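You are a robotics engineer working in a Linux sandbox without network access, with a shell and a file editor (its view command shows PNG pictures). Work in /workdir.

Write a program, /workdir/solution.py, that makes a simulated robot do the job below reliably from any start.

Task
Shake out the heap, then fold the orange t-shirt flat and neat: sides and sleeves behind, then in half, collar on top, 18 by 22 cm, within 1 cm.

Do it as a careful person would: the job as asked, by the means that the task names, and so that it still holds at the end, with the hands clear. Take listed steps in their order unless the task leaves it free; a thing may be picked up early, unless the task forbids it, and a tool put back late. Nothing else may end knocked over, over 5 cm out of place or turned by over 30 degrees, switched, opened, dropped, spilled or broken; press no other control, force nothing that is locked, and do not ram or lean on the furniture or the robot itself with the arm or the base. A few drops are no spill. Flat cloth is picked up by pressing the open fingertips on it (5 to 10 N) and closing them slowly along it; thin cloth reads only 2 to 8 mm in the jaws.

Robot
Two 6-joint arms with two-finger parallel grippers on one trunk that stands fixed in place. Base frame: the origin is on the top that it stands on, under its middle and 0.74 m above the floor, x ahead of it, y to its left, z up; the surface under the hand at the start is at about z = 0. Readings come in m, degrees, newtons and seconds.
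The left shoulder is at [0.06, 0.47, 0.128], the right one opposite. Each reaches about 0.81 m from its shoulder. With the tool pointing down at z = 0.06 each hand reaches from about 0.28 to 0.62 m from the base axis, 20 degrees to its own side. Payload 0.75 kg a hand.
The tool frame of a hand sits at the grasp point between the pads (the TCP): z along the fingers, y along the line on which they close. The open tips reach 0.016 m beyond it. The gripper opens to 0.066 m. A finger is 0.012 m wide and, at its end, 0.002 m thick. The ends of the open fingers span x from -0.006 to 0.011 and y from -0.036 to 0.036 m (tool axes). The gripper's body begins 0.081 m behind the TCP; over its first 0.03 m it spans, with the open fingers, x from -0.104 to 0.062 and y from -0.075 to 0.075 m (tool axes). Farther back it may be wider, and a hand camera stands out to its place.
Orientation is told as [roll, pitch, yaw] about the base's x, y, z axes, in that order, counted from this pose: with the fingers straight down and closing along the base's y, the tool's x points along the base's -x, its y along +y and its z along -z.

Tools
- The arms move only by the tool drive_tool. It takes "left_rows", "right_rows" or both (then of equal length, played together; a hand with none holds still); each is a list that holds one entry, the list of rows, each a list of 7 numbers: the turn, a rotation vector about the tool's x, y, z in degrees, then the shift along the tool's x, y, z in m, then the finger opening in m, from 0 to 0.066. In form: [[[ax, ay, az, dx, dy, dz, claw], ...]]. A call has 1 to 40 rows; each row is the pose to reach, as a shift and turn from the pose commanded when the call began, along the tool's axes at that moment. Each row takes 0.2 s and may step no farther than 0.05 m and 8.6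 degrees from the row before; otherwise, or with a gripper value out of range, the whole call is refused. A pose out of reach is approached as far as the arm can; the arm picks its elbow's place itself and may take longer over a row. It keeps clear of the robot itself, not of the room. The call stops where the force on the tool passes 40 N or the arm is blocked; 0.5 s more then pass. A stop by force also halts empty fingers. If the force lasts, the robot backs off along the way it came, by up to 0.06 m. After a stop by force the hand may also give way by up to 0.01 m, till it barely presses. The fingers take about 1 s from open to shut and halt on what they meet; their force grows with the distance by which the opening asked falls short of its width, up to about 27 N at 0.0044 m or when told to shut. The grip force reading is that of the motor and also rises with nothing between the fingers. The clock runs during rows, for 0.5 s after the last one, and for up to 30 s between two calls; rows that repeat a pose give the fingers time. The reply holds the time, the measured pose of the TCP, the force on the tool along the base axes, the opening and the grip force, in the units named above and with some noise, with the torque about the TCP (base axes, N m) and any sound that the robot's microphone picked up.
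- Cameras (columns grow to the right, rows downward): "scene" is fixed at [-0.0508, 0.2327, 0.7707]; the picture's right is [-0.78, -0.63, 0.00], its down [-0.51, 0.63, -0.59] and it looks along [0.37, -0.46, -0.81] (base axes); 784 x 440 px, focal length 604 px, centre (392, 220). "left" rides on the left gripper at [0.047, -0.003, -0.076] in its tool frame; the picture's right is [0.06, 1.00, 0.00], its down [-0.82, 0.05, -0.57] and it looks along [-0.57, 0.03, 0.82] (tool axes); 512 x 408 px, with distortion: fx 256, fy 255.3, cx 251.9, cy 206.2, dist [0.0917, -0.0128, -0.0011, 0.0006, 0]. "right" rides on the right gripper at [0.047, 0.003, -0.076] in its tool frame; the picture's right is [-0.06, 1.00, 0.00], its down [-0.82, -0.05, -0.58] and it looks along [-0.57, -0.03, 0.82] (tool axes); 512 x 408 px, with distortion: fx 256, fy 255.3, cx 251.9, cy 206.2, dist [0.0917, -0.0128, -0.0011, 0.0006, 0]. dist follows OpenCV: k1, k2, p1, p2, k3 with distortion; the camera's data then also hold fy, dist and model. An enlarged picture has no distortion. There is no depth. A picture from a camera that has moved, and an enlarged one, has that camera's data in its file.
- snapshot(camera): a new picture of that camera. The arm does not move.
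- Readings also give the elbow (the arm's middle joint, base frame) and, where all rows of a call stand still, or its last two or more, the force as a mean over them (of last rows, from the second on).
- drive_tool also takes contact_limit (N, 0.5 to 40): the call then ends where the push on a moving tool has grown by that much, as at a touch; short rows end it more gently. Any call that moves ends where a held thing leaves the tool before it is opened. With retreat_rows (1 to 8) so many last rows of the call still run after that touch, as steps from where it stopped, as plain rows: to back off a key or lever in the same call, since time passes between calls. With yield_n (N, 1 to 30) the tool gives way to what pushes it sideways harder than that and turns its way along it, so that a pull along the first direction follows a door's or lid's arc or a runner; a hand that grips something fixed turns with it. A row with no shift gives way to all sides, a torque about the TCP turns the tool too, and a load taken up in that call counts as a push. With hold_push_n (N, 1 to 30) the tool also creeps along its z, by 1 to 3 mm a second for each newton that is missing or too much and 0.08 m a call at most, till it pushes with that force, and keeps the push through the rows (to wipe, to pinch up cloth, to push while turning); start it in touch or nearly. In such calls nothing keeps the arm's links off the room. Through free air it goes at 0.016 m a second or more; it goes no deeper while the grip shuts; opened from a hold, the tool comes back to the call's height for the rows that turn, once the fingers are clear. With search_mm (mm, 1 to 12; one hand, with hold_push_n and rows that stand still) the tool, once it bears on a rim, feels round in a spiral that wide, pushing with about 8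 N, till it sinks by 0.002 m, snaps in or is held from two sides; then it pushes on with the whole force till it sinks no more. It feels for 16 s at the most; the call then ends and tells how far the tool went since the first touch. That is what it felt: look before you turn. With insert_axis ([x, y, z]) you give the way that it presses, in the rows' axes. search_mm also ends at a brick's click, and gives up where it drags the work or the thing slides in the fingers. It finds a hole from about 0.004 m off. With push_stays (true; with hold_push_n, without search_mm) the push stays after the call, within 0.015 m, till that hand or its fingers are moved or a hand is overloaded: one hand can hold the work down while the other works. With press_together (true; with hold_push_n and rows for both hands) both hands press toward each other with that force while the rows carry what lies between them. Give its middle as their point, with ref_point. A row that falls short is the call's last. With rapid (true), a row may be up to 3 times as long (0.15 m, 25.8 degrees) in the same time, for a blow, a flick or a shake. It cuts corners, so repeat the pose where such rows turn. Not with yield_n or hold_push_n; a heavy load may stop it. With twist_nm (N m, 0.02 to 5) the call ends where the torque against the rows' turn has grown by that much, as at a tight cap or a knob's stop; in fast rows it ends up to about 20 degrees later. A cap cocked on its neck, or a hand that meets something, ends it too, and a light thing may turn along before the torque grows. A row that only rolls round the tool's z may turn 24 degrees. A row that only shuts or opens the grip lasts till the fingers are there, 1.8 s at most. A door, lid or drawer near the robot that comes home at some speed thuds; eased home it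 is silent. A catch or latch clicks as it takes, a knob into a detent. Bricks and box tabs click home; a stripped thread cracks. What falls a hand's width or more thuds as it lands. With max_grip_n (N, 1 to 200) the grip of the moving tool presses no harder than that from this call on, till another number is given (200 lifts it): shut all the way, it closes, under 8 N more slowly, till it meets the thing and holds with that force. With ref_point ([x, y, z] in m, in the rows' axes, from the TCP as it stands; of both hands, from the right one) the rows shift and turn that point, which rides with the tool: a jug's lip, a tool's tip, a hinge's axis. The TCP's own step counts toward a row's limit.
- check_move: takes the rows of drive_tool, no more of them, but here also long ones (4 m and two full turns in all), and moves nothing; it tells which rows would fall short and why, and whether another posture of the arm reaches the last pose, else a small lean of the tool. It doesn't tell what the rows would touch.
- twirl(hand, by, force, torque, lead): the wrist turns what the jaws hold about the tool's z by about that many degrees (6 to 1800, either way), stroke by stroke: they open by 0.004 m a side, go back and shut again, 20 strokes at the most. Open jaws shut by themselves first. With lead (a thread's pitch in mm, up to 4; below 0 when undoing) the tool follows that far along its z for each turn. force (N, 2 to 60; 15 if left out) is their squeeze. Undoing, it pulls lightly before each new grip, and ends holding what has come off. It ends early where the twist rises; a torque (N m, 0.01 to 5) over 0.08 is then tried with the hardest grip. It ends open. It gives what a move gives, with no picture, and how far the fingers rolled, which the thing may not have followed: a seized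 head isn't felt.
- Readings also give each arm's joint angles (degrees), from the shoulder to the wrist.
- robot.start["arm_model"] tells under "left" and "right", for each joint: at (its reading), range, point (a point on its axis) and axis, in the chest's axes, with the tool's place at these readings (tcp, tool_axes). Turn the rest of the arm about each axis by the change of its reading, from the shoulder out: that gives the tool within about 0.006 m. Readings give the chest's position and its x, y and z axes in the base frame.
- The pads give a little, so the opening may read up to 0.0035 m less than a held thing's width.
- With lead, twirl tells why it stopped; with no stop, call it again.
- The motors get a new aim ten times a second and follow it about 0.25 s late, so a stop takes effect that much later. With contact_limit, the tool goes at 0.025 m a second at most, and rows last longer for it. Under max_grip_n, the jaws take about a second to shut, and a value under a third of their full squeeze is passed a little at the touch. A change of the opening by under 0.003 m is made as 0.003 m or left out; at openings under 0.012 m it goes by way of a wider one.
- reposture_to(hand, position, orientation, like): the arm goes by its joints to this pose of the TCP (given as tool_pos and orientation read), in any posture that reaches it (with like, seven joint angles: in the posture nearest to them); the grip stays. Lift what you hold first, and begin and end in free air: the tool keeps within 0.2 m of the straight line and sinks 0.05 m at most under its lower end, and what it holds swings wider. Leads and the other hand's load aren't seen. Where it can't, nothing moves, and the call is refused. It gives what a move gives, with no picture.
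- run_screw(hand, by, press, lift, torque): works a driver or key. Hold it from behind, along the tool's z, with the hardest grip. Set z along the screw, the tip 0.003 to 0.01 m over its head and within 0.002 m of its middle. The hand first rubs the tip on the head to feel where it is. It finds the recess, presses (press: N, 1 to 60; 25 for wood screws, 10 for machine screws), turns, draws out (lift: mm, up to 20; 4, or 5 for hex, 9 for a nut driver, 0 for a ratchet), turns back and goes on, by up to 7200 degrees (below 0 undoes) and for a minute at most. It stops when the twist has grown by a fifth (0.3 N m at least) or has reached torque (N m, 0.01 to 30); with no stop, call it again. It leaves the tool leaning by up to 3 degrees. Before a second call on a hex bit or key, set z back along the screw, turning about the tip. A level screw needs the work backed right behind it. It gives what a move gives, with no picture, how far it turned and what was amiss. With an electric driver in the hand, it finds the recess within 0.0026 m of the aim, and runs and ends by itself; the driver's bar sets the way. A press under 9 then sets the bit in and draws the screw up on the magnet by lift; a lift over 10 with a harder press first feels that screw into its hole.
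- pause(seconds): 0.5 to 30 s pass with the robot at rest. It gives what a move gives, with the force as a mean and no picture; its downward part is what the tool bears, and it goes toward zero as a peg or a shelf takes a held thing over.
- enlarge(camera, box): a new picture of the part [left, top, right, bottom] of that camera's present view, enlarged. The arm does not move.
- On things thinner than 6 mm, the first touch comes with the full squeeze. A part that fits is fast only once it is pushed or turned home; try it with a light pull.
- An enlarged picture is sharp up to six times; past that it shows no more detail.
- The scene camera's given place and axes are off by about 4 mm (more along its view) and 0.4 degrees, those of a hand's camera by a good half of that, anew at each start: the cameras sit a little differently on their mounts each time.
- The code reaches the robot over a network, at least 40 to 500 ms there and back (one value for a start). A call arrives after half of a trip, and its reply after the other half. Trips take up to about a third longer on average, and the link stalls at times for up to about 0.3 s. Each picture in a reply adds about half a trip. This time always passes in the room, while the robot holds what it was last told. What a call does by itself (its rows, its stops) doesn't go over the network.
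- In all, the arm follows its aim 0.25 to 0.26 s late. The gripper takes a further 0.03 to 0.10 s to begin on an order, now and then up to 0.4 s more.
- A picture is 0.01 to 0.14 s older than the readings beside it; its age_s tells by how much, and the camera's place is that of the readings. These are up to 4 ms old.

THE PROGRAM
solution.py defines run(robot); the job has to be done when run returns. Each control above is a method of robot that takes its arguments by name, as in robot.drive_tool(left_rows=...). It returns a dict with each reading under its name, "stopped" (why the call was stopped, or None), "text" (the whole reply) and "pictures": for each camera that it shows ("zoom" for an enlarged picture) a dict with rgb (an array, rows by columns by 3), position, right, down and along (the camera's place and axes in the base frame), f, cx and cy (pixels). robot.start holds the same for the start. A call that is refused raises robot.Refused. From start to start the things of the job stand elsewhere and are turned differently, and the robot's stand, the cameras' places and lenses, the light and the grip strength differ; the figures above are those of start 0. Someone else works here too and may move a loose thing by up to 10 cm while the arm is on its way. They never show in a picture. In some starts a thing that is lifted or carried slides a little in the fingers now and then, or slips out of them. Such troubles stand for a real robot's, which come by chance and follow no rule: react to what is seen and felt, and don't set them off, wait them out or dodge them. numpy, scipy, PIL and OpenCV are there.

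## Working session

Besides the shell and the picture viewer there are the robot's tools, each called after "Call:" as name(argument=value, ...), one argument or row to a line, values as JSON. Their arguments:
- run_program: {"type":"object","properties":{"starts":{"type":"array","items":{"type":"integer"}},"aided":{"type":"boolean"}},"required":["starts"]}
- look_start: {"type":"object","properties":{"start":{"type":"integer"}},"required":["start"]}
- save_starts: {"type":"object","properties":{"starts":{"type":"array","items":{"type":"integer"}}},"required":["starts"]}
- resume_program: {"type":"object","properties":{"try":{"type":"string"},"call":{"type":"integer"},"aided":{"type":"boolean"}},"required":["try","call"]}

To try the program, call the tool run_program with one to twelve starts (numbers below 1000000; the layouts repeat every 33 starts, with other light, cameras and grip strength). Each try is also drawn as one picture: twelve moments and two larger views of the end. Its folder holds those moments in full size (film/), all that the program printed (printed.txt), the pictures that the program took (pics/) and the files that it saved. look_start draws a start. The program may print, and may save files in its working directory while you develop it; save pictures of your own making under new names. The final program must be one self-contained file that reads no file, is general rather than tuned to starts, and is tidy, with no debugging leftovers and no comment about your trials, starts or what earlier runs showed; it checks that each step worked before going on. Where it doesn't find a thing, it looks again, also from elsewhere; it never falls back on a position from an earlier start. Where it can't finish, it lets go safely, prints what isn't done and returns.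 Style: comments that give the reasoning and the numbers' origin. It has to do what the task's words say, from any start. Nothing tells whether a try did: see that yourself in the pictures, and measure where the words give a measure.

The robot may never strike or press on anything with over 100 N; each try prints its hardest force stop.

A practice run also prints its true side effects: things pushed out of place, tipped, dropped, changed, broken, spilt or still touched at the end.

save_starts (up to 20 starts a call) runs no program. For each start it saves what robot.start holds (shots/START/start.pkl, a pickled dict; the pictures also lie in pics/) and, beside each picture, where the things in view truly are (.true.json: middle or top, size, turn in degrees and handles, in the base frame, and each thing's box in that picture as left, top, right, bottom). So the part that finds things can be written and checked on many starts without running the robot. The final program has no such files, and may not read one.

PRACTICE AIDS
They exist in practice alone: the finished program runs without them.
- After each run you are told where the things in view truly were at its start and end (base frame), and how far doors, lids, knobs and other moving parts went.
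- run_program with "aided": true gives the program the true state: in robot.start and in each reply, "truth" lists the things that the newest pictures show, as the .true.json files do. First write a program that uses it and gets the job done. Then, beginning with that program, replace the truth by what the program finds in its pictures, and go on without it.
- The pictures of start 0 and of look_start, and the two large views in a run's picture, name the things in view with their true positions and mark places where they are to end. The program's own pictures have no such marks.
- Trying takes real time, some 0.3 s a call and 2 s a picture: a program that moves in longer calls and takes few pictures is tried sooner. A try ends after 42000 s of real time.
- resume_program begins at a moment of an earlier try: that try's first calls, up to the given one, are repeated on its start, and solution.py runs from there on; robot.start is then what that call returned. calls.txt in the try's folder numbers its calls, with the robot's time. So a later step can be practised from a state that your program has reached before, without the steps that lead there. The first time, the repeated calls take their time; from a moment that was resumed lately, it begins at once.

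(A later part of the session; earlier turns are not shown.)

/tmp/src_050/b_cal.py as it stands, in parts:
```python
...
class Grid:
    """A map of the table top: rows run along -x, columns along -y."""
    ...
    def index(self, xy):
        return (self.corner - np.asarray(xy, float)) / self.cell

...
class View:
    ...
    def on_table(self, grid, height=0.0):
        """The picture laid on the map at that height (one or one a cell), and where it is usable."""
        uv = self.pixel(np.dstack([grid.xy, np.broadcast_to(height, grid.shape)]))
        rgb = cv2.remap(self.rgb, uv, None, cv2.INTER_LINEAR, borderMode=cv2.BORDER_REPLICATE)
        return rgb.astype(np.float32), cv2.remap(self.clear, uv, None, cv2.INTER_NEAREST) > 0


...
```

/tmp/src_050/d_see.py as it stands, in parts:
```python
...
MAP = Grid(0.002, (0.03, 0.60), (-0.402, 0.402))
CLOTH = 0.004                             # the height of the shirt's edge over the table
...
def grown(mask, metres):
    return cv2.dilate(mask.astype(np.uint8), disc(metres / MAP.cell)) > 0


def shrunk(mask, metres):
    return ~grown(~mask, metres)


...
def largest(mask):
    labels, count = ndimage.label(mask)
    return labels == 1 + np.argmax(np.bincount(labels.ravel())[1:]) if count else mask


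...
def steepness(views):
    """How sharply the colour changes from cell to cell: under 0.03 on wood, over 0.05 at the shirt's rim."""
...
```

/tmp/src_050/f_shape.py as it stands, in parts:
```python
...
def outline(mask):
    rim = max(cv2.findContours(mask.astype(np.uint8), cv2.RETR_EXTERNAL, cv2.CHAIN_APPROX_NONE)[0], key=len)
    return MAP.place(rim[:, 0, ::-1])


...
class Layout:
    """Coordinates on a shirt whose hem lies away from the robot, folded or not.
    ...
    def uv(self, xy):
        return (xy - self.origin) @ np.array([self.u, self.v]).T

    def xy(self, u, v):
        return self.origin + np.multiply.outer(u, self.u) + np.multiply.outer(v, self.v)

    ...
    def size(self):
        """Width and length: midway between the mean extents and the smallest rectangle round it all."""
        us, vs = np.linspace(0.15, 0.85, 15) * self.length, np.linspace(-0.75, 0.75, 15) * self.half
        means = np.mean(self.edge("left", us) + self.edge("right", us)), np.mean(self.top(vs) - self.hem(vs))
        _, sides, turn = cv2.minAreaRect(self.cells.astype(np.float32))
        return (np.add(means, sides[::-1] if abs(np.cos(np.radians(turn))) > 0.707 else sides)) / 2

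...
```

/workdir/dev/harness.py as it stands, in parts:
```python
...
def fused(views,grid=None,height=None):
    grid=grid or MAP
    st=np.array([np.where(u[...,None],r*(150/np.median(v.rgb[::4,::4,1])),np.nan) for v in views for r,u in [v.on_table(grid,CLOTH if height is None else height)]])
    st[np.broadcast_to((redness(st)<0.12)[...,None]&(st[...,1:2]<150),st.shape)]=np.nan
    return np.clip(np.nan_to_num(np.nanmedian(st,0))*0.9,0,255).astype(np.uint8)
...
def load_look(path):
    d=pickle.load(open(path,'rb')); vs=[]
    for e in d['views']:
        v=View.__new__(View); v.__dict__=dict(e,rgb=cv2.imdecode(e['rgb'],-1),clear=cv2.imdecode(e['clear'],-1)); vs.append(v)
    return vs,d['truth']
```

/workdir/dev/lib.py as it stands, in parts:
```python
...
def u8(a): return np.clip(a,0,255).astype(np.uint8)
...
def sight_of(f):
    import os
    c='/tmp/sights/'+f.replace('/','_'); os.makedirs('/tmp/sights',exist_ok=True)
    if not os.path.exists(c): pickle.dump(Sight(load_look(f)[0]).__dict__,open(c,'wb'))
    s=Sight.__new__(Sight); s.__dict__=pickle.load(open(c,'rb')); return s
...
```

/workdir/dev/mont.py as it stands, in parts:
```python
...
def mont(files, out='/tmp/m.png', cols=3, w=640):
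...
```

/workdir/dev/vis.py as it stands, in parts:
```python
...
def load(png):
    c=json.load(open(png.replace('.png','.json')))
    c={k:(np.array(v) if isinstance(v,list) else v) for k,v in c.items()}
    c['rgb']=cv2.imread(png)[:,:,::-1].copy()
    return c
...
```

View /tmp/m.png

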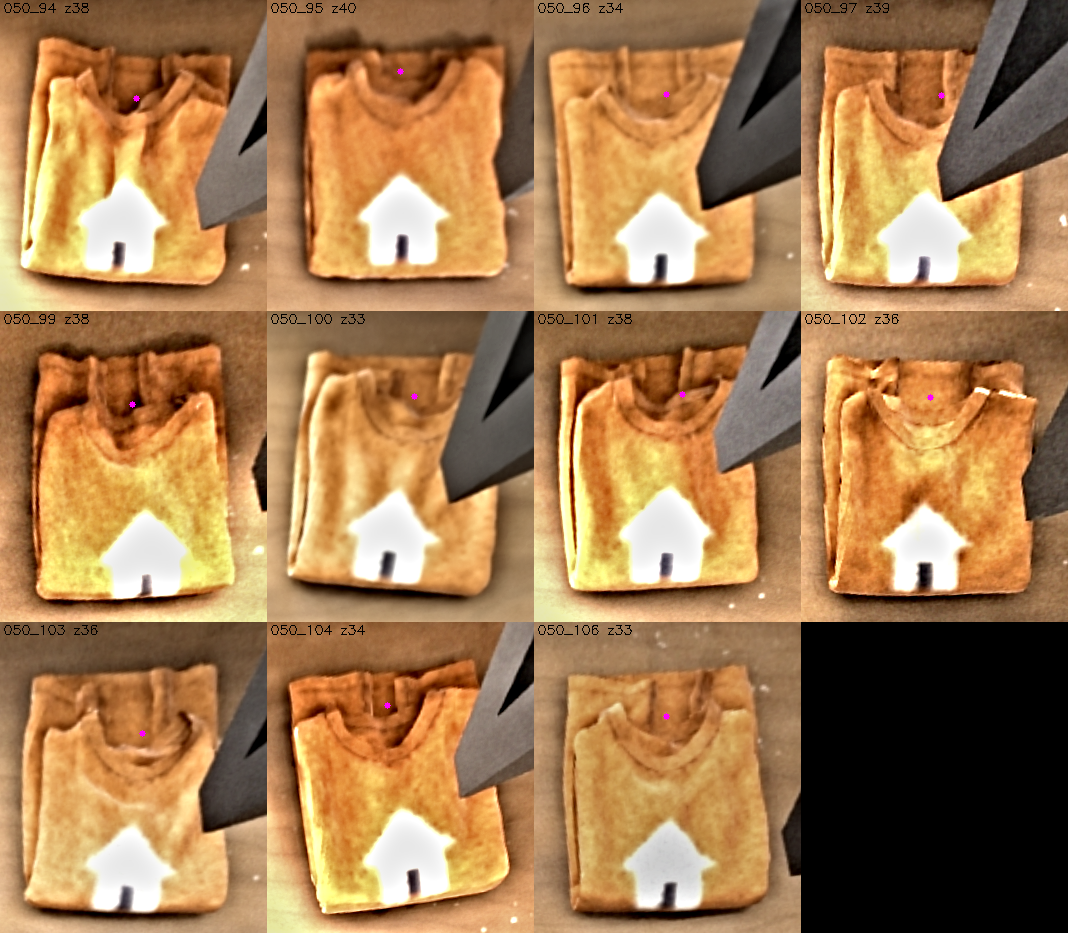

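```bash
cd /workdir; cat > dev/white.py <<'E'
import sys; sys.path.insert(0,'/workdir/dev')
from lib import *
ims=[]
for f in sys.argv[2:]:
    vs,t=load_look(f); S=sight_of(f)
    for k in (0,1,2,3,5,7):
        rgb,u=vs[k].on_table(MAP,CLOTH); im=u8(rgb); im[~u]//=2
        e=S.white&~shrunk(S.white,0.002); im[e]=(0,0,255); e=S.mask&~shrunk(S.mask,0.002); im[e]=(0,255,0)
        ims.append(im[::-1,::-1][:,60:-60].copy())
tile(ims,int(sys.argv[1]))
E
python3 dev/white.py 6 runs/050_start105/look093_fail.pkl runs/050_start105/look066_open_collar.pkl
for s in 94 95 96 97 99 100 101 102 103 104 106; do echo $s; grep -E '^SNAP fold_half' runs/050_start$s/log.txt | cut -c15-220;  grep -E '^STEP (fold_half|smooth|end)' runs/050_start$s/log.txt | awk '{printf "%s %s %s %s %s | ", $2,$4,$6,$(NF-6),$(NF-5)}'; echo; done | head -40
```

```text
94
 down hands [[404, 58], [400, -72]] own [[8, 27], [7, -33], [322, 31], [298, -36]] neck [415, 4] corners [[399, -89], [7, -89], [5, 91], [413, 71]] z 0.052 w [0.0419, 0.0413]
 shut hands [[391, 54], [386, -71]] own [[11, 28], [9, -32], [326, 30], [301, -37]] neck [412, 0] corners [[416, -55], [8, -88], [7, 92], [389, 79]] z 0.051 w [0.0035, 0.0038]
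 held hands [[74, 68], [78, -67]] own [[2, 27], [1, -35], [130, -32], [145, -32]] neck [79, 6] corners [[210, -85], [0, -89], [-3, 91], [210, 92]] z 0.055 w [0.0035, 0.0038]
 end hands [[114, 173], [116, -164]] own [[2, 27], [2, -35], [131, -31], [147, -31]] neck [58, 3] corners [[210, -86], [0, -89], [-3, 91], [211, 92]] z 0.047 w [0.0659, 0.0659]
fold_half 0.089 0.427 [0.179 0.425] | smooth 0.090 0.216 0.215] white | end 0.091 0.221 [0.184 0.221] | 
95
 down hands [[404, 64], [405, -76]] own [[17, 42], [17, -28], [318, 20], [317, -47]] neck [422, -1] corners [[406, -83], [5, -78], [9, 98], [418, 77]] z 0.044 w [0.0419, 0.0423]
 shut hands [[387, 62], [389, -74]] own [[21, 44], [20, -26], [320, 20], [320, -46]] neck [411, 2] corners [[389, -84], [7, -76], [13, 100], [391, 85]] z 0.044 w [0.0044, 0.0035]
 held hands [[76, 73], [75, -72]] own [[14, 38], [12, -31], [130, -1], [118, -36]] neck [85, 13] corners [[210, -81], [0, -81], [5, 101], [212, 95]] z 0.06 w [0.0043, 0.0032]
 end hands [[117, 161], [116, -175]] own [[14, 36], [12, -30], [130, -1], [119, -36]] neck [42, 16] corners [[211, -81], [0, -81], [5, 101], [215, 95]] z 0.046 w [0.0658, 0.0658]
fold_half 0.088 0.435 [0.179 0.432] | smooth 0.092 0.216 [0.186 0.216] | end 0.092 0.215 [0.186 0.216] | 
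96
 down hands [[404, 57], [403, -68]] own [[2, 34], [4, -39], [304, 12], [316, -43]] neck [411, -1] corners [[400, -86], [2, -97], [-1, 84], [398, 78]] z 0.042 w [0.0423, 0.042]
 shut hands [[388, 56], [388, -66]] own [[6, 36], [6, -37], [307, 11], [320, -44]] neck [408, -4] corners [[389, -85], [4, -95], [3, 86], [386, 76]] z 0.041 w [0.0037, 0.0035]
 held hands [[75, 65], [77, -64]] own [[-5, 36], [-4, -41], [143, 9], [126, -49]] neck [87, -7] corners [[207, -91], [-7, -97], [-8, 88], [205, 84]] z 0.054 w [0.0035, 0.0035]
 end hands [[113, 185], [117, -154]] own [[-6, 33], [-4, -41], [143, 9], [129, -49]] neck [53, -7] corners [[208, -90], [-7, -97], [-8, 88], [207, 84]] z 0.043 w [0.066, 0.066]
fold_half 0.087 0.429 [0.175 0.426] | smooth 0.090 0.224 [0.182 0.224] | end 0.090 0.225 [0.182 0.225] | 
97
 down hands [[406, 58], [403, -77]] own [[7, 15], [4, -35], [318, 28], [297, -47]] neck [413, -12] corners [[403, -96], [-1, -95], [1, 81], [411, 61]] z 0.037 w [0.0415, 0.0422]
 shut hands [[389, 57], [385, -76]] own [[10, 16], [6, -34], [320, 29], [300, -46]] neck [404, -10] corners [[382, -96], [1, -94], [3, 82], [385, 67]] z 0.036 w [0.0037, 0.0041]
 held hands [[74, 70], [77, -70]] own [[-3, 16], [-6, -37], [134, 2], [138, -44]] neck [85, -2] corners [[-11, -96], [-10, 82], [201, 79], [207, -88]] z 0.056 w [0.0034, 0.0037]
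 end hands [[123, 183], [113, -155]] own [[-3, 16], [-6, -36], [134, 2], [139, -44]] neck [47, -6] corners [[-11, -96], [-10, 82], [204, 79], [208, -88]] z 0.045 w [0.066, 0.066]
fold_half 0.088 0.428 [0.177 0.427] | smooth 0.089 0.217 [0.18 0.219] | end 0.091 0.220 [0.182 0.223] | 
99
 down hands [[410, 54], [420, -70]] own [[16, 30], [10, -13], [308, 30], [299, -24]] neck [422, -14] corners [[436, -62], [6, -83], [10, 84], [426, 55]] z 0.049 w [0.0415, 0.0422]
 shut hands [[393, 54], [400, -69]] own [[17, 31], [11, -11], [311, 30], [301, -24]] neck [419, -18] corners [[396, -85], [7, -82], [12, 86], [421, 57]] z 0.049 w [0.0, 0.0027]
 end hands [[117, 159], [113, -180]] own [[17, 31], [11, -12], [304, 32], [294, -22]] neck [414, -14] corners [[400, -81], [7, -82], [12, 86], [414, 60]] z 0.049 w [0.066, 0.0656]
 down hands [[403, 53], [395, -63]] own [[17, 30], [11, -14], [304, 33], [295, -21]] neck [414, -11] corners [[400, -75], [8, -84], [11, 84], [412, 60]] z 0.049 w [0.0422, 0.0422]
 shut hands [[384, 53], [377, -63]] own [[17, 30], [11, -14], [304, 33], [296, -22]] neck [402, -17] corners [[392, -69], [8, -84], [11, 84], [393, 67]] z 0.049 w [0.0017, 0.0041]
 end hands [[118, 159], [114, -179]] own [[17, 30], [11, -14], [303, 32], [292, -23]] neck [408, -16] corners [[397, -74], [8, -84], [11, 84], [407, 58]] z 0.049 w [0.066, 0.066]
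 down hands [[388, 45], [383, -61]] own [[16, 32], [10, -11], [301, 30], [289, -25]] neck [406, -20] corners [[391, -73], [5, -81], [11, 87], [405, 52]] z 0.049 w [0.0422, 0.0415]
 shut hands [[369, 42], [366, -59]] own [[16, 32], [10, -11], [300, 32], [289, -24]] neck [391, -24] corners [[365, -81], [5, -81], [11, 87], [362, 73]] z 0.048 w [0.0027, 0.0044]
 held hands [[91, 55], [95, -58]] own [[5, 34], [-2, -10], [154, 19], [163, -20]] neck [111, -14] corners [[209, -90], [-8, -80], [0, 88], [221, 87]] z 0.058 w [0.0027, 0.0041]
 end hands [[116, 160], [108, -179]] own [[5, 34], [-2, -10], [155, 19], [165, -20]] neck [56, -12] corners [[211, -90], [-8, -80], [0, 89], [223, 86]] z 0.049 w [0.066, 0.0656]
fold_half 0.087 0.438 [0.175 0.436] | fold_half 0.087 0.430 [0.177 0.426] | fold_half 0.087 0.423 [0.177 0.419] | smooth 0.089 0.229 [0.182 0.228] | end 0.089 0.236 [0.18 0.236] | 
100
 down hands [[414, 61], [406, -74]] own [[21, 11], [2, -44], [308, 31], [316, -29]] neck [423, -9] corners [[-1, -82], [13, 89], [426, 67], [407, -86]] z 0.045 w [0.0425, 0.0417]
 shut hands [[398, 60], [389, -71]] own [[22, 11], [4, -44], [311, 31], [319, -28]] neck [415, -8] corners [[0, -82], [15, 90], [402, 79], [409, -65]] z 0.043 w [0.0031, 0.0039]
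 held hands [[65, 70], [75, -69]] own [[12, 10], [-5, -48], [148, 36], [134, -25]] neck [75, 1] corners [[-5, -90], [2, 88], [207, 96], [215, -80]] z 0.057 w [0.0031, 0.0035]
```

View /tmp/m.png

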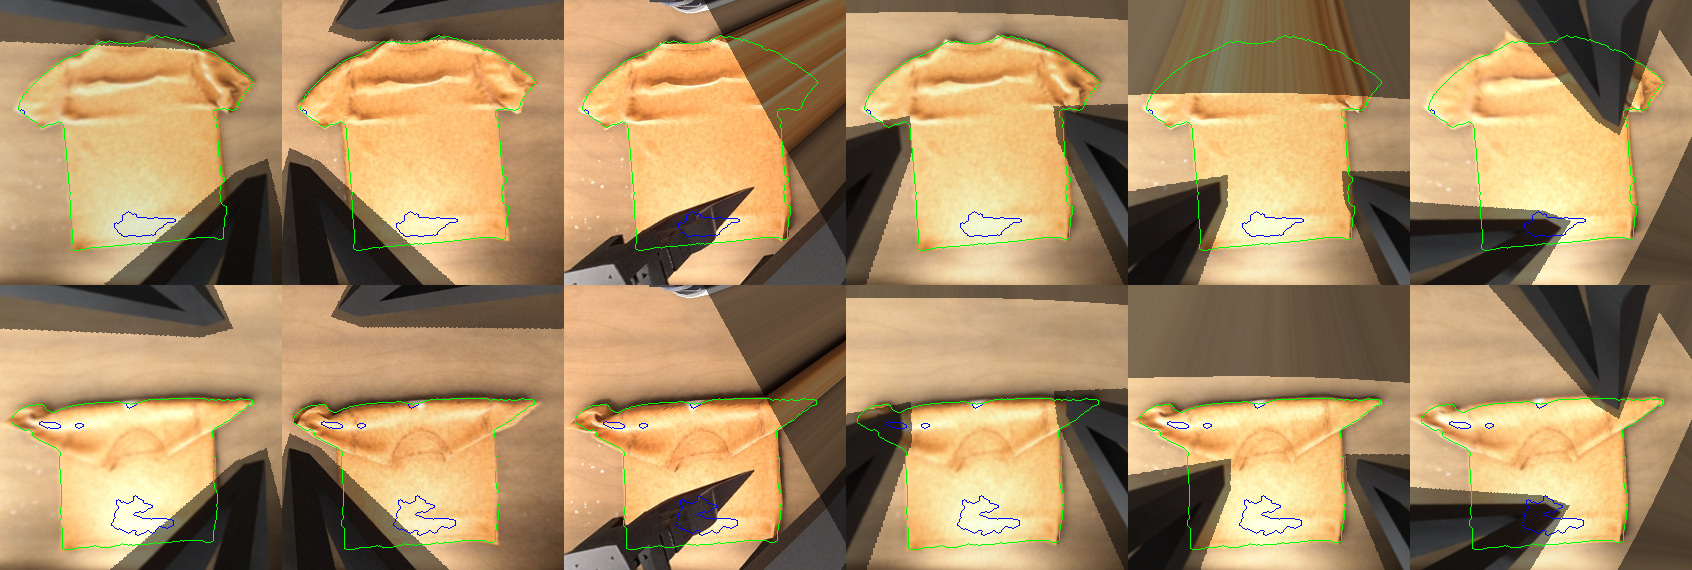

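```bash
cd /workdir; cat > dev/white2.py <<'E'
import sys; sys.path.insert(0,'/workdir/dev')
from lib import *
fs=[]
for r in sys.argv[1:]:
    for t in ('end','fail','spread_sleeves'): fs+=glob.glob(f'runs/{r}_start*/look*_{t}.pkl')
for f in sorted(fs,key=lambda f:f.split('_',2)[2]):
    S=sight_of(f); L=Layout(S); w=S.white&(np.abs(L.uv(MAP.xy)[...,1])<0.04); a=w.sum()*0.04
    if a<1 and 'end' not in f: continue
    vs,t=load_look(f); st=steepness(vs); big=largest(S.white&grown(w,0.03)); rim=grown(big,0.004)&~big
    print(f[5:],'area %.0f'%a,'steep',np.percentile(st[rim],[25,50,75]) if rim.any() else '', 'u %.3f'%L.uv(MAP.xy[w])[:,0].mean() if a else '')
print(pickle.load(open(glob.glob('runs/050_start94/look*_end.pkl')[0],'rb'))['truth'])
E
time python3 dev/white2.py 050 046
```

```text
050_start95/look280_end.pkl area 49 steep [0.072 0.086 0.103] u 0.167
050_start103/look282_end.pkl area 53 steep [0.036 0.054 0.103] u 0.186
050_start96/look260_end.pkl area 53 steep [0.037 0.053 0.093] u 0.181
050_start101/look311_end.pkl area 56 steep [0.056 0.078 0.105] u 0.175
050_start102/look260_end.pkl area 41 steep [0.08  0.093 0.128] u 0.181
050_start97/look260_end.pkl area 53 steep [0.055 0.073 0.098] u 0.182
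050_start99/look306_end.pkl area 42 steep [0.08  0.098 0.126] u 0.195
050_start100/look260_end.pkl area 59 steep [0.054 0.07  0.091] u 0.177
050_start104/look260_end.pkl area 48 steep [0.085 0.1   0.124] u 0.180
050_start94/look286_end.pkl area 52 steep [0.054 0.078 0.103] u 0.170
050_start106/look284_end.pkl area 51 steep [0.042 0.058 0.105] u 0.185
046_start92/look250_end.pkl area 52 steep [0.068 0.085 0.108] u 0.175
046_start87/look247_end.pkl area 50 steep [0.051 0.069 0.092] u 0.173
046_start86/look270_end.pkl area 47 steep [0.032 0.056 0.091] u 0.194
046_start90/look247_end.pkl area 58 steep [0.041 0.057 0.086] u 0.171
046_start83/look271_end.pkl area 52 steep [0.057 0.075 0.098] u 0.175
046_start88/look247_end.pkl area 40 steep [0.068 0.085 0.111] u 0.177
046_start82/look351_end.pkl area 48 steep [0.062 0.084 0.124] u 0.186
046_start84/look247_end.pkl area 47 steep [0.04  0.061 0.097] u 0.186
046_start85/look250_end.pkl area 46 steep [0.053 0.079 0.101] u 0.179
046_start91/look247_end.pkl area 47 steep [0.047 0.061 0.08 ] u 0.148
046_start89/look247_end.pkl area 46 steep [0.061 0.083 0.121] u 0.172
046_start93/look271_end.pkl area 54 steep [0.051 0.075 0.102] u 0.177
050_start105/look093_fail.pkl area 27 steep [0.022 0.031 0.053] u 0.037
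[{'name': 'orange t-shirt', 'centre': [0.434, -0.003, 0.013], 'corners': [[0.545, -0.101, 0.002], [0.563, 0.079, 0.011], [0.349, 0.094, 0.021], [0.337, -0.083, 0.004]], 'top_z': 0.038, 'own_corners': [[0.554, 0.016, 0.018], [0.549, -0.045, 0.014], [0.418, -0.033, 0.014], [0.405, -0.032, 0.028]], 'lies_open': 0.27, 'neck': [0.5, -0.005, 0.006]}]
real	0m35.940s
user	0m41.470s
sys	0m3.505s
```

```bash
cd /workdir; cat src/c_move.py; cat dev/harness.py dev/watch.py
```

```text
# ---------------------------------------------------------------- moving

FIRM = 0.0017                             # a pinch that reads less holds only the tip of a pleat
SAG = 0.012                               # the soft joints leave the tool this far below its aim


class OutOfReach(Exception):
    """A planned path has a pose that an arm cannot take; nothing has moved."""


class Hands:
    """Both arms. Takes true poses, and keeps the joint angles last commanded, as rows start there."""

    def __init__(self, robot):
        self.robot, self.state = robot, robot.start
        self.arms = {side: Arm(robot.start, side) for side in SIDES}
        self.aim = {side: self.joints(side) for side in SIDES}
        self.opening = {side: WIDE for side in SIDES}
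        self.unsure = set(SIDES)                # the hands whose commanded pose is only guessed

    def joints(self, side):
        return np.radians(self.state[f"{side}_joint angles"])[JOINTS]

    def read(self, side):
        return pose(self.state[f"{side}_tool_pos"], attitude(*self.state[f"{side}_orientation"]))

    def where(self, side):
        arm, q = self.arms[side], self.joints(side)
        return arm.true_pose(q) @ np.linalg.inv(arm.read_pose(q)) @ self.read(side)

    def aimed(self, side):
        return self.arms[side].true_pose(self.aim[side])

    def holds(self, side):
        """Shut on nothing, the jaws read 0; a pinch of the shirt reads 2 mm or more."""
        return self.opening[side] == 0 and self.state[f"{side}_width"] > 0.0008

    def drive(self, paths, **options):
        """Plays lists of (joint angles, opening). Returns False if they were cut short."""
        for first in range(0, len(next(iter(paths.values()))), 40):
            rows = {}
            for side, path in paths.items():
                arm, path = self.arms[side], path[first:first + 40]
                back = np.linalg.inv(arm.read_pose(self.aim[side]))
                steps = [(back @ arm.read_pose(q), opening) for q, opening in path]
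                rows[f"{side}_rows"] = [[[*np.degrees(rotation_vector(T[:3, :3])).tolist(), *T[:3, 3].tolist(), float(opening)]
                                         for T, opening in steps]]
                self.aim[side], self.opening[side] = path[-1]
            self.state = self.robot.drive_tool(**rows, **options)
            if self.state["stopped"] or "as far as the arm can" in self.state["text"]:
                self.aim.update({side: self.joints(side) for side in paths})
                self.unsure |= set(paths)
                return False
        return True

    def lines(self, routes, pace=0.04, turn=8.0):
        """Rows along straight legs; routes has for each hand as many (pose, opening) as there are legs."""
        paths = {side: [] for side in routes}
        q = {side: self.aim[side] for side in routes}
        for leg in zip(*routes.values()):
            legs = {side: (self.arms[side].true_pose(q[side]), *end) for side, end in zip(routes, leg)}
            count = max(1, max(int(np.ceil(max(np.divide(gap(A, B), (pace, turn))) - 0.01)) for A, B, _ in legs.values()))
            for k in range(count):
                ends = {side: self.arms[side].solve(between(A, B, (k + 1) / count), q[side]) for side, (A, B, _) in legs.items()}
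                for side, steps in self.steps(q, ends, 1.15 * pace, turn + 0.3).items():
                    paths[side] += [(step, legs[side][2]) for step in steps]
                q = ends
        return paths

    def steps(self, starts, ends, pace, turn):
        """Even steps of the joints, as few as keep each row within that length and turn."""
        if any(q is None for q in ends.values()):
            raise OutOfReach()
        for count in range(1, 120):
            paths = {side: np.linspace(starts[side], q, count + 1) for side, q in ends.items()}
            poses = [[self.arms[side].read_pose(q) for q in path] for side, path in paths.items()]
            if all(np.less(gap(A, B), (pace, turn)).all() for path in poses for A, B in zip(path, path[1:])):
                break
        return {side: path[1:] for side, path in paths.items()}

    def follow(self, routes, pace=0.04, turn=8.0, **options):
        return self.drive(self.lines(routes, pace, turn), **options)

    def home_in(self, goals, opening):
        """One more leg, aimed past the goals by as much as the soft joints now fall short."""
        short = {side: np.clip(tips(self.aimed(side)) - tips(self.where(side)), -0.012, 0.012) for side in goals}
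        return self.follow({side: [(shifted(T, short[side]), opening)] for side, T in goals.items()}, 0.025)

    def travel(self, goals, opening=WIDE, true=True):
        """Through free air by the joints, which stay in range all the way; a last row lets them settle."""
        ends = {side: self.arms[side].reach(goal, true) for side, goal in goals.items()}
        paths = self.steps(self.aim, ends, 0.048, 8.3)
        return self.drive({side: [(q, opening) for q in (*path, path[-1])] for side, path in paths.items()})

    def nearest(self, side, goal):
        """The pose that the arm takes for goal, with whatever lean it needs."""
        q = self.arms[side].reach(goal)
        if q is None:
            raise OutOfReach()
        return self.arms[side].true_pose(q)

    def place(self, side, position, orientation):
        """Goes to a pose as read, whatever was commanded before."""
        q = self.arms[side].reach(pose(position, attitude(*orientation)), true=False)
        self.state = self.robot.reposture_to(hand=side, position=list(position), orientation=list(orientation),
                                             like=np.insert(np.degrees(q), 2, 0.0).tolist())
        self.aim[side] = self.joints(side) if self.state["stopped"] else q
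        if not self.state["stopped"]:
            self.unsure.discard(side)

    def shut(self, slides):
        """Closes the jaws over a second while each tool slides so far; returns what they then read."""
        self.follow({side: [(shifted(self.aimed(side), share * np.r_[slide, 0.0]), (1 - share) * self.opening[side])
                            for share in (0.2, 0.4, 0.6, 0.8, 1.0, 1.0, 1.0)] for side, slide in slides.items()},
                    max_grip_n=25)
        for _ in range(4):                      # the gripper is sometimes late
            if all(not self.holds(side) or self.state[f"{side}_finger_force"] > 6 for side in slides):
                break
            self.follow({side: [(self.aimed(side), 0.0)] * 2 for side in slides})
        return {side: self.state[f"{side}_width"] for side in slides}

    def let_go(self, sides, opening=0.03, ease=0.0, strokes=None):
        """Opens only so far that the fingers push no cloth aside, easing off by so much; then rises.

        A stroke before that lays down the pleat which stood between the jaws.
        """
        self.follow({side: [(shifted(self.aimed(side), ease * UP), opening)] for side in sides})
        if strokes:
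            self.follow({side: [(shifted(self.aimed(side), strokes[side]), opening)] for side in sides}, 0.01)
        self.follow({side: [(shifted(self.aimed(side), 0.09 * UP), opening)] for side in sides}, 0.03)

    def view(self, camera):
        picture = self.robot.snapshot(camera=camera)["pictures"][camera]
        if camera == "scene":
            return View(camera, picture)
        view = View(camera, picture, self.joints(camera))
        view.mask_fingers(self.read(camera), self.state[f"{camera}_width"])
        return view


def across(v):
    """The level direction a quarter turn to the left of v."""
    return np.array([-v[1], v[0]])


def grip(xy, height, facing, lean=(0.0, 0.0)):
    """The tool's pose with the middle of its fingertips at that place and height.

    The camera looks toward facing, and the jaws close across that. The fingers point down, then
    lean toward the direction of lean by its length in degrees.
    """
    y = np.r_[across(unit(facing)), 0.0]
    R = rotation(np.radians([lean[1], -lean[0], 0.0])) @ np.array([np.cross(y, -UP), y, -UP]).T
    return pose(np.r_[xy, height] - TIP * R[:, 2], R)


def apart(A, B):
    """Whether the grippers' bodies keep 0.01 m from each other at these poses."""
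    ways = [unit(np.r_[way[:2], 0.0]) for way in (tips(A) - tips(B), A[:3, 0], A[:3, 1], B[:3, 0], B[:3, 1])]
    a, b = (body(T) @ np.transpose(ways) for T in (A, B))
    return np.maximum(a.min(0) - b.max(0), b.min(0) - a.max(0)).max() > 0.01


def turned(v, degrees):
    return np.cos(np.radians(degrees)) * v + np.sin(np.radians(degrees)) * across(v)


def swing(a, b, height, landing, facing, leans, yaw=0.0):
    """Poses that turn cloth over from a to b like a page, going from one lean to the other.

    The way rises steeply, so that the cloth hangs, and sinks at 35 degrees, so that it stays taut.
    Slack let down from above would bunch, and leave the crease to chance. All poses but the last,
    which the hands home in on, allow for the sag: a pleat that scrapes along would ruck the cloth below.
    """
    way = np.linalg.norm(b - a)
    return [grip(a + t * (b - a), min(0.008 + 2 * t * way, height, landing + 0.7 * (1 - t) * way) + SAG * (t < 1),
                 turned(facing, t * yaw), (1 - t) * leans[0] + t * leans[1])
            for t in (0.02, 0.1, 0.25, 0.45, 0.65, 0.8, 0.92, 1.0)]
# development only: logging proxy, state for resuming, pictures
import os, re, time, pickle, warnings, traceback
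warnings.simplefilter('ignore')
np.set_printoptions(precision=3,suppress=True,linewidth=220)
START=int(re.search(r'start(\d+)',os.getcwd()).group(1)) if re.search(r'start(\d+)',os.getcwd()) else -1
def log(*a):
    with open('log.txt','a') as f: print(*a,file=f)
class Proxy:
    def __init__(s,robot):
        s._r=robot; s.start=robot.start; s.Refused=robot.Refused; s.n=0; s.hands=None; s.eyes=None; s.truth=robot.start.get('truth'); s.T0=time.time(); s.arm_start=robot.start
    def __getattr__(s,name):
        f=getattr(s._r,name)
        def call(**kw):
            t0=time.time(); r=f(**kw); s.n+=1
            if r.get('truth'): s.truth=r['truth']
            if 'left_tool_pos' in r:
                h=s.hands; opts={k:v for k,v in kw.items() if not k.endswith('_rows')}
                n=max([len(v[0]) for k,v in kw.items() if k.endswith('_rows')]+[0])
                log(f"#{s.n} {name} rows={n} {opts if name=='drive_tool' else ''} t={r['time']} real={time.time()-t0:.0f}/{time.time()-s.T0:.0f} stopped={r['stopped']}", *[l[:150] for l in r['text'].split('\n') if 'reach' in l or 'sound' in l][:2])
                if h is not None:
                    old=h.state; h.state=r
                    for side in SIDES:
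                        if name!='drive_tool' or side+'_rows' in kw:
                            log(f"    {side[0]} tips {tips(h.where(side))*1000} off {((tips(h.where(side))-tips(h.aimed(side)))*1000).round(1)} F {r[side+'_force']} w {r[side+'_width']} {r[side+'_finger_force']} lag {np.degrees(h.aim[side]-h.joints(side)).round(1)}")
                    h.state=old
                    with open('moves.pkl','ab') as g: pickle.dump((s.n,kw,{k:v for k,v in r.items() if k!='pictures'},dict(h.aim)),g)
                    if s.eyes is not None:
                        os.makedirs('state',exist_ok=True); c=s.eyes.calibration
                        pickle.dump(dict(start={k:v for k,v in s.arm_start.items() if k!='pictures'},state={k:v for k,v in r.items() if k!='pictures'},aim=h.aim,opening=h.opening,mean=c.mean,information=c.information,calibrated=s.eyes.calibrated),open(f'state/{s.n}.pkl','wb'))
            return r
        return call
def setup(robot,resume=None):
    P=Proxy(robot)
    if resume:
        st=pickle.load(open(f'/workdir/runs/{resume[0]}/state/{resume[1]}.pkl','rb')); P.start=P.arm_start=st['start']; P.n=resume[1]
    hands=Hands(P); eyes=Eyes(hands); P.hands=hands; P.eyes=eyes
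    if resume:
        hands.state,hands.aim,hands.opening=st['state'],st['aim'],st['opening']
        c=eyes.calibration; c.mean,c.information,eyes.calibrated=st['mean'],st['information'],st['calibrated']
        for side,arm in hands.arms.items(): arm.offset=c.mean[c.FIRST[side]:c.FIRST[side]+6].copy()
    return P,hands,eyes
def fused(views,grid=None,height=None):
    grid=grid or MAP
    st=np.array([np.where(u[...,None],r*(150/np.median(v.rgb[::4,::4,1])),np.nan) for v in views for r,u in [v.on_table(grid,CLOTH if height is None else height)]])
    st[np.broadcast_to((redness(st)<0.12)[...,None]&(st[...,1:2]<150),st.shape)]=np.nan
    return np.clip(np.nan_to_num(np.nanmedian(st,0))*0.9,0,255).astype(np.uint8)
def keep(P,eyes,sight,tag,marks=()):
    name=f'look{P.n:03d}_{tag}'
    pickle.dump(dict(views=[dict(v.__dict__,rgb=cv2.imencode('.png',v.rgb)[1],clear=cv2.imencode('.png',v.clear)[1]) for v in eyes.views],truth=P.truth),open(name+'.pkl','wb'))
    im=fused(eyes.views).copy()
    c,_=cv2.findContours(sight.mask.astype(np.uint8),cv2.RETR_EXTERNAL,cv2.CHAIN_APPROX_NONE)
    for k in c: im[k[::3,0,1],k[::3,0,0]]=(0,0,255)
    for x in (0.1,0.2,0.3,0.4,0.5):
        for y in (-0.3,-0.2,-0.1,0,0.1,0.2,0.3):
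            r,cc=MAP.index((x,y)).round().astype(int); im[r,cc-1:cc+2]=im[r-1:r+2,cc]=(0,90,0)
    for m in marks: cv2.circle(im,tuple(MAP.index(m[:2]).round().astype(int)[::-1].tolist()),3,(0,255,0),1)
    if P.truth:
        t=P.truth[0]
        for m in list(t['own_corners'])+[t['neck']]: cv2.circle(im,tuple(MAP.index(m[:2]).round().astype(int)[::-1].tolist()),2,(255,0,255),-1)
        log('   truth',{k:t[k] for k in t if k not in('name','box')})
    cv2.putText(im,f"{START} {name} {'open' if P.truth and P.truth[0].get('lies_open') else ''}",(3,12),0,0.45,(0,0,0))
    cv2.imwrite(name+'.png',im[:,:,::-1]); log(f'   {name} area {sight.area:.4f} matches {eyes.matches} offsets',*[np.degrees(a.offset).round(1) for a in eyes.hands.arms.values()])
def load_look(path):
    d=pickle.load(open(path,'rb')); vs=[]
    for e in d['views']:
        v=View.__new__(View); v.__dict__=dict(e,rgb=cv2.imdecode(e['rgb'],-1),clear=cv2.imdecode(e['clear'],-1)); vs.append(v)
    return vs,d['truth']

def spy(obj,name,tag):
    f=getattr(obj,name)
    def g(*a,**k):
        r=f(*a,**k); log(tag,min(r.values())>FIRM if isinstance(r,dict) else r,[obj.state[s+'_width'] for s in SIDES] if hasattr(obj,'state') else ''); return r
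    setattr(obj,name,g)
def watch(P,hands,eyes,job):
    spy(hands,'shut','PINCH'); spy(eyes,'moved','MOVED'); spy(job.folder,'carry','CARRY')
    f=job.choose
    def choose(sight):
        step='fail'
        try:
            step=f(sight); return step
        finally:
            tag='fail' if step=='fail' else 'end' if step is None else step[0].__name__+(step[2][0] if len(step)>2 and isinstance(step[2],str) else '')
            keep(P,eyes,sight,tag)
            try:
                F=Layout(sight); us=np.arange(0.02,0.42,0.04)
                log('STEP',tag,f'half {F.half:.3f} len {F.length:.3f} crooked {F.crooked:.3f} at',F.origin,f'turn {np.degrees(np.arcsin(F.u[1])):.1f} over',*[round(F.overhang(s),3) for s in SIDES],'size',F.size(),'white',int(sight.white.sum()),'rect',np.array(sorted(cv2.minAreaRect(F.points.astype(np.float32))[1])))
                log('EDGES',*[(F.edge(s,us)*1000).round().astype(int) for s in SIDES],'top',(F.top(np.linspace(0.07,-0.07,5))*1000).round().astype(int),'hem',(F.hem(np.linspace(0.07,-0.07,5))*1000).round().astype(int))
            except Exception: log(traceback.format_exc())
    job.choose=choose
```

```bash
cd /workdir; cat > dev/rects.py <<'E'
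import sys; sys.path.insert(0,'/workdir/dev')
from lib import *
ims=[]
for f in sorted(glob.glob(f'runs/{sys.argv[1]}_start*/look*_{sys.argv[2]}.pkl')):
    vs,t=load_look(f); S=sight_of(f); L=Layout(S); s=0.0007
    U,Vv=np.meshgrid(np.arange(-0.02,0.25,s),np.arange(0.115,-0.115,-s),indexing='ij'); xy=L.xy(U,Vv)
    g=Grid(0.001,(0.2,0.6),(-0.2,0.2)); im=fused(vs,g,0.010); ix=g.index(xy).astype(np.float32); im=cv2.remap(im,ix[...,1],ix[...,0],1)
    px=lambda uv:np.c_[(0.115-uv[:,1])/s,(uv[:,0]+0.02)/s].round().astype(np.int32)
    cv2.polylines(im,[px(L.uv(outline(S.mask)))],True,(0,255,0)); cv2.polylines(im,[px(np.array([[0,.09],[.22,.09],[.22,-.09],[0,-.09]]))],True,(0,0,255))
    if t:
        for p in px(L.uv(np.array(t[0]['corners']+t[0]['own_corners'][:2])[:,:2])): cv2.circle(im,tuple(p.tolist()),3,(255,0,255),-1)
    cv2.putText(im,f.split('/')[1][9:]+' %.0f %.0f'%tuple(L.size()*1000),(3,12),0,0.45,(0,0,0)); ims.append(im)
tile(ims,4)
E
python3 dev/rects.py 050 end
```

```text
(no output)
```

View /tmp/m.png

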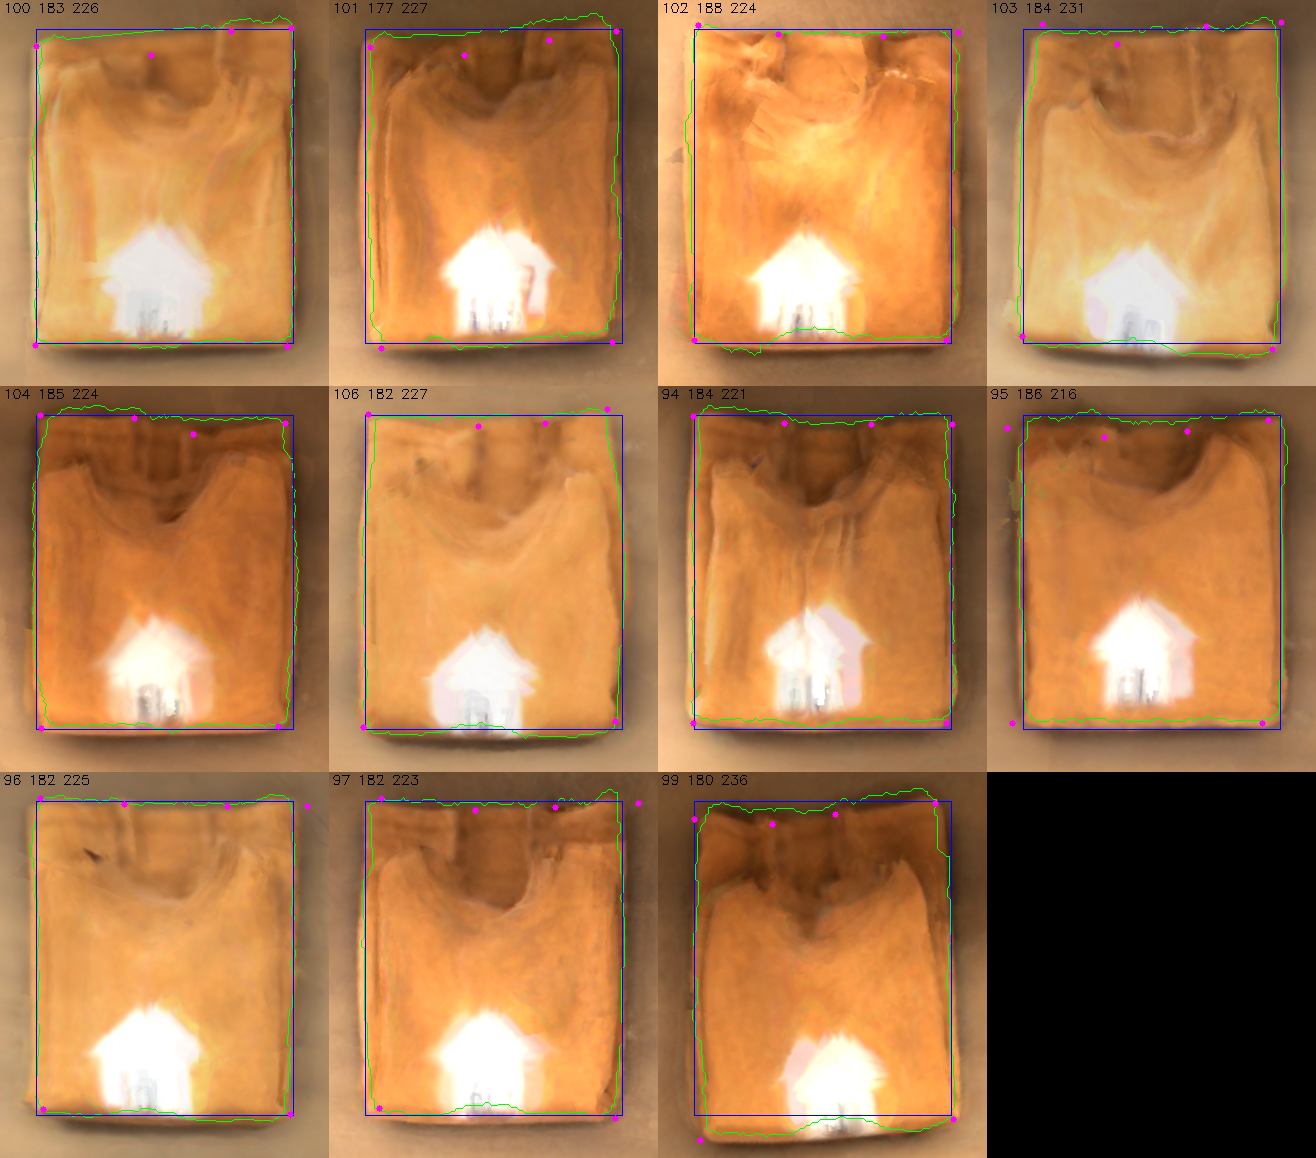

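```bash
cd /workdir; grep -nE '^SNAP fold_half|^#(22[5-9]|23[0-9]|24[0-9])' runs/050_start96/log.txt | cut -c1-110 | head -40; ls runs/050_start96/pics | tail -50 | tr '\n' ' '; head -30 dev/crease2.py; cat dev/mont.py
```

```text
421:SNAP fold_half down hands [[404, 57], [403, -68]] own [[2, 34], [4, -39], [304, 12], [316, -43]] neck [411
426:SNAP fold_half shut hands [[388, 56], [388, -66]] own [[6, 36], [6, -37], [307, 11], [320, -44]] neck [408
439:SNAP fold_half held hands [[75, 65], [77, -64]] own [[-5, 36], [-4, -41], [143, 9], [126, -49]] neck [87, 
456:#227 drive_tool rows=5 {} t=330.2 real=4/3711 stopped=None
459:#230 drive_tool rows=16 {} t=334.6 real=10/3724 stopped=None
466:SNAP fold_half end hands [[113, 185], [117, -154]] own [[-6, 33], [-4, -41], [143, 9], [129, -49]] neck [5
467:#233 drive_tool rows=7 {} t=340.6 real=13/3742 stopped=None
470:#234 drive_tool rows=11 {} t=343.4 real=6/3749 stopped=None
473:#236 drive_tool rows=3 {} t=345.0 real=2/3753 stopped=None
475:#237 drive_tool rows=1 {} t=345.9 real=2/3755 stopped=None
477:#238 drive_tool rows=5 {} t=347.5 real=27/3782 stopped=None
479:#239 drive_tool rows=2 {} t=348.6 real=25/3807 stopped=None
481:#240 drive_tool rows=6 {} t=350.4 real=6/3813 stopped=None
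483:#241 drive_tool rows=2 {} t=351.5 real=14/3827 stopped=None
485:#242 drive_tool rows=5 {} t=353.2 real=33/3860 stopped=None
487:#243 drive_tool rows=3 {} t=354.7 real=31/3890 stopped=None
489:#244 drive_tool rows=40 {} t=363.5 real=120/4010 stopped=None
491:#245 drive_tool rows=40 {} t=372.2 real=132/4143 stopped=None
493:#246 drive_tool rows=17 {} t=376.2 real=71/4214 stopped=None
495:#247 drive_tool rows=2 {} t=377.4 real=3/4217 stopped=None
497:#248 drive_tool rows=11 {} t=380.3 real=8/4225 stopped=None
225_right.json 225_right.png 227_left.json 227_left.png 228_right.json 228_right.png 235_scene.json 235_scene.png 237_left.json 237_left.png 242_left.json 242_left.png 247_left.json 247_left.png 248_right.json 248_right.png 249_scene.json 249_scene.png 251_left.json 251_left.png 252_right.json 252_right.png 254_left.json 254_left.png 255_right.json 255_right.png 257_left.json 257_left.png 258_right.json 258_right.png 262_scene.json 262_scene.png 277_left.json 277_left.png 278_right.json 278_right.png 279_scene.json 279_scene.png 281_left.json 281_left.png 282_right.json 282_right.png 284_left.json 284_left.png 285_right.json 285_right.png 287_left.json 287_left.png 288_right.json 288_right.png import pickle,numpy as np,sys
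np.set_printoptions(linewidth=220,suppress=True,precision=1)
R=sorted(sum([pickle.load(open(f'/tmp/crease{i}.pkl','rb')) for i in (0,1)],[]),key=lambda r:(r['side'],r['d']))
print('hem: edge0 | v before, pinch, land, stroke | z pinch land open stroke | w | crease, ideal, err | other shift')
for r in R:
    h=r['hem']*1000; e0=r['e0'][1:4].mean()*1000; e1=r['e1'][1:5].mean()*1000; sh=(r['o0'][1:6]-r['o1'][1:6]).mean()*1000
    ideal=(h[1,1]+h[4,1])/2
    t=r['top']*1000; t1=r['e1'][28:36].mean()*1000; ti=(t[1,1]+t[4,1])/2
    print(r['d'],r['side'][0],f"{e0:4.0f} | {h[0,1]:4.0f} {h[1,1]:4.0f} {h[4,1]:4.0f} {h[6,1]:4.0f} | {h[1,2]:3.0f} {h[4,2]:3.0f} {h[5,2]:3.0f} {h[6,2]:3.0f} | {h[1,4]:3.1f} | {e1:3.0f} {ideal:3.0f} {e1-ideal:3.0f} | {sh:3.0f} || {r['cuff'][1]*1000:4.0f} {t[1,1]:4.0f} {t[4,1]:4.0f} z {t[4,2]:3.0f} {t[6,2]:3.0f} w {t[1,4]:3.1f} | {t1:3.0f} {ti:3.0f} {t1-ti:3.0f}")
import sys
from PIL import Image, ImageDraw
def mont(files, out='/tmp/m.png', cols=3, w=640):
    ims=[]
    for f in files:
        im=Image.open(f).convert('RGB'); s=w/im.size[0]
        im=im.resize((w,int(im.size[1]*s)),Image.LANCZOS)
        d=ImageDraw.Draw(im); t='/'.join(f.split('/')[-3:]); d.rectangle([0,0,6*len(t)+4,12],fill=(0,0,0)); d.text((2,0),t,fill=(255,255,0)); ims.append(im)
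    rows=[ims[i:i+cols] for i in range(0,len(ims),cols)]
    H=sum(max(i.size[1] for i in r) for r in rows)
    m=Image.new('RGB',(w*min(cols,len(ims)),H)); y=0
    for r in rows:
        for k,i in enumerate(r): m.paste(i,(k*w,y))
        y+=max(i.size[1] for i in r)
    m.save(out)
if __name__=='__main__':
    mont(sys.argv[3:],cols=int(sys.argv[1]),w=int(sys.argv[2]))
```

```bash
cd /workdir; cat > /tmp/held.py <<'E'
import glob,sys,os
sys.path.insert(0,'dev'); from mont import mont
out=[]
for s in (94,95,96,97,99,100,101,102,103,104,106):
    fs=sorted(glob.glob(f'runs/050_start{s}/pics/*.png'),key=lambda f:int(os.path.basename(f).split('_')[0]))
    # last two consecutive 'left' pictures followed by another left
    names=[os.path.basename(f).split('_')[1][:-4] for f in fs]
    i=max(k for k in range(len(names)-3) if names[k:k+4]==['scene','left','left','left'])
    out.append(fs[i+2])
    if s in (95,): out.append(fs[i])
print(out); mont(out,cols=4,w=400)
E
python3 /tmp/held.py
```

```text
['runs/050_start94/pics/274_left.png', 'runs/050_start95/pics/267_left.png', 'runs/050_start95/pics/260_scene.png', 'runs/050_start96/pics/242_left.png', 'runs/050_start97/pics/243_left.png', 'runs/050_start99/pics/290_left.png', 'runs/050_start100/pics/247_left.png', 'runs/050_start101/pics/297_left.png', 'runs/050_start102/pics/247_left.png', 'runs/050_start103/pics/268_left.png', 'runs/050_start104/pics/248_left.png', 'runs/050_start106/pics/271_left.png']
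```

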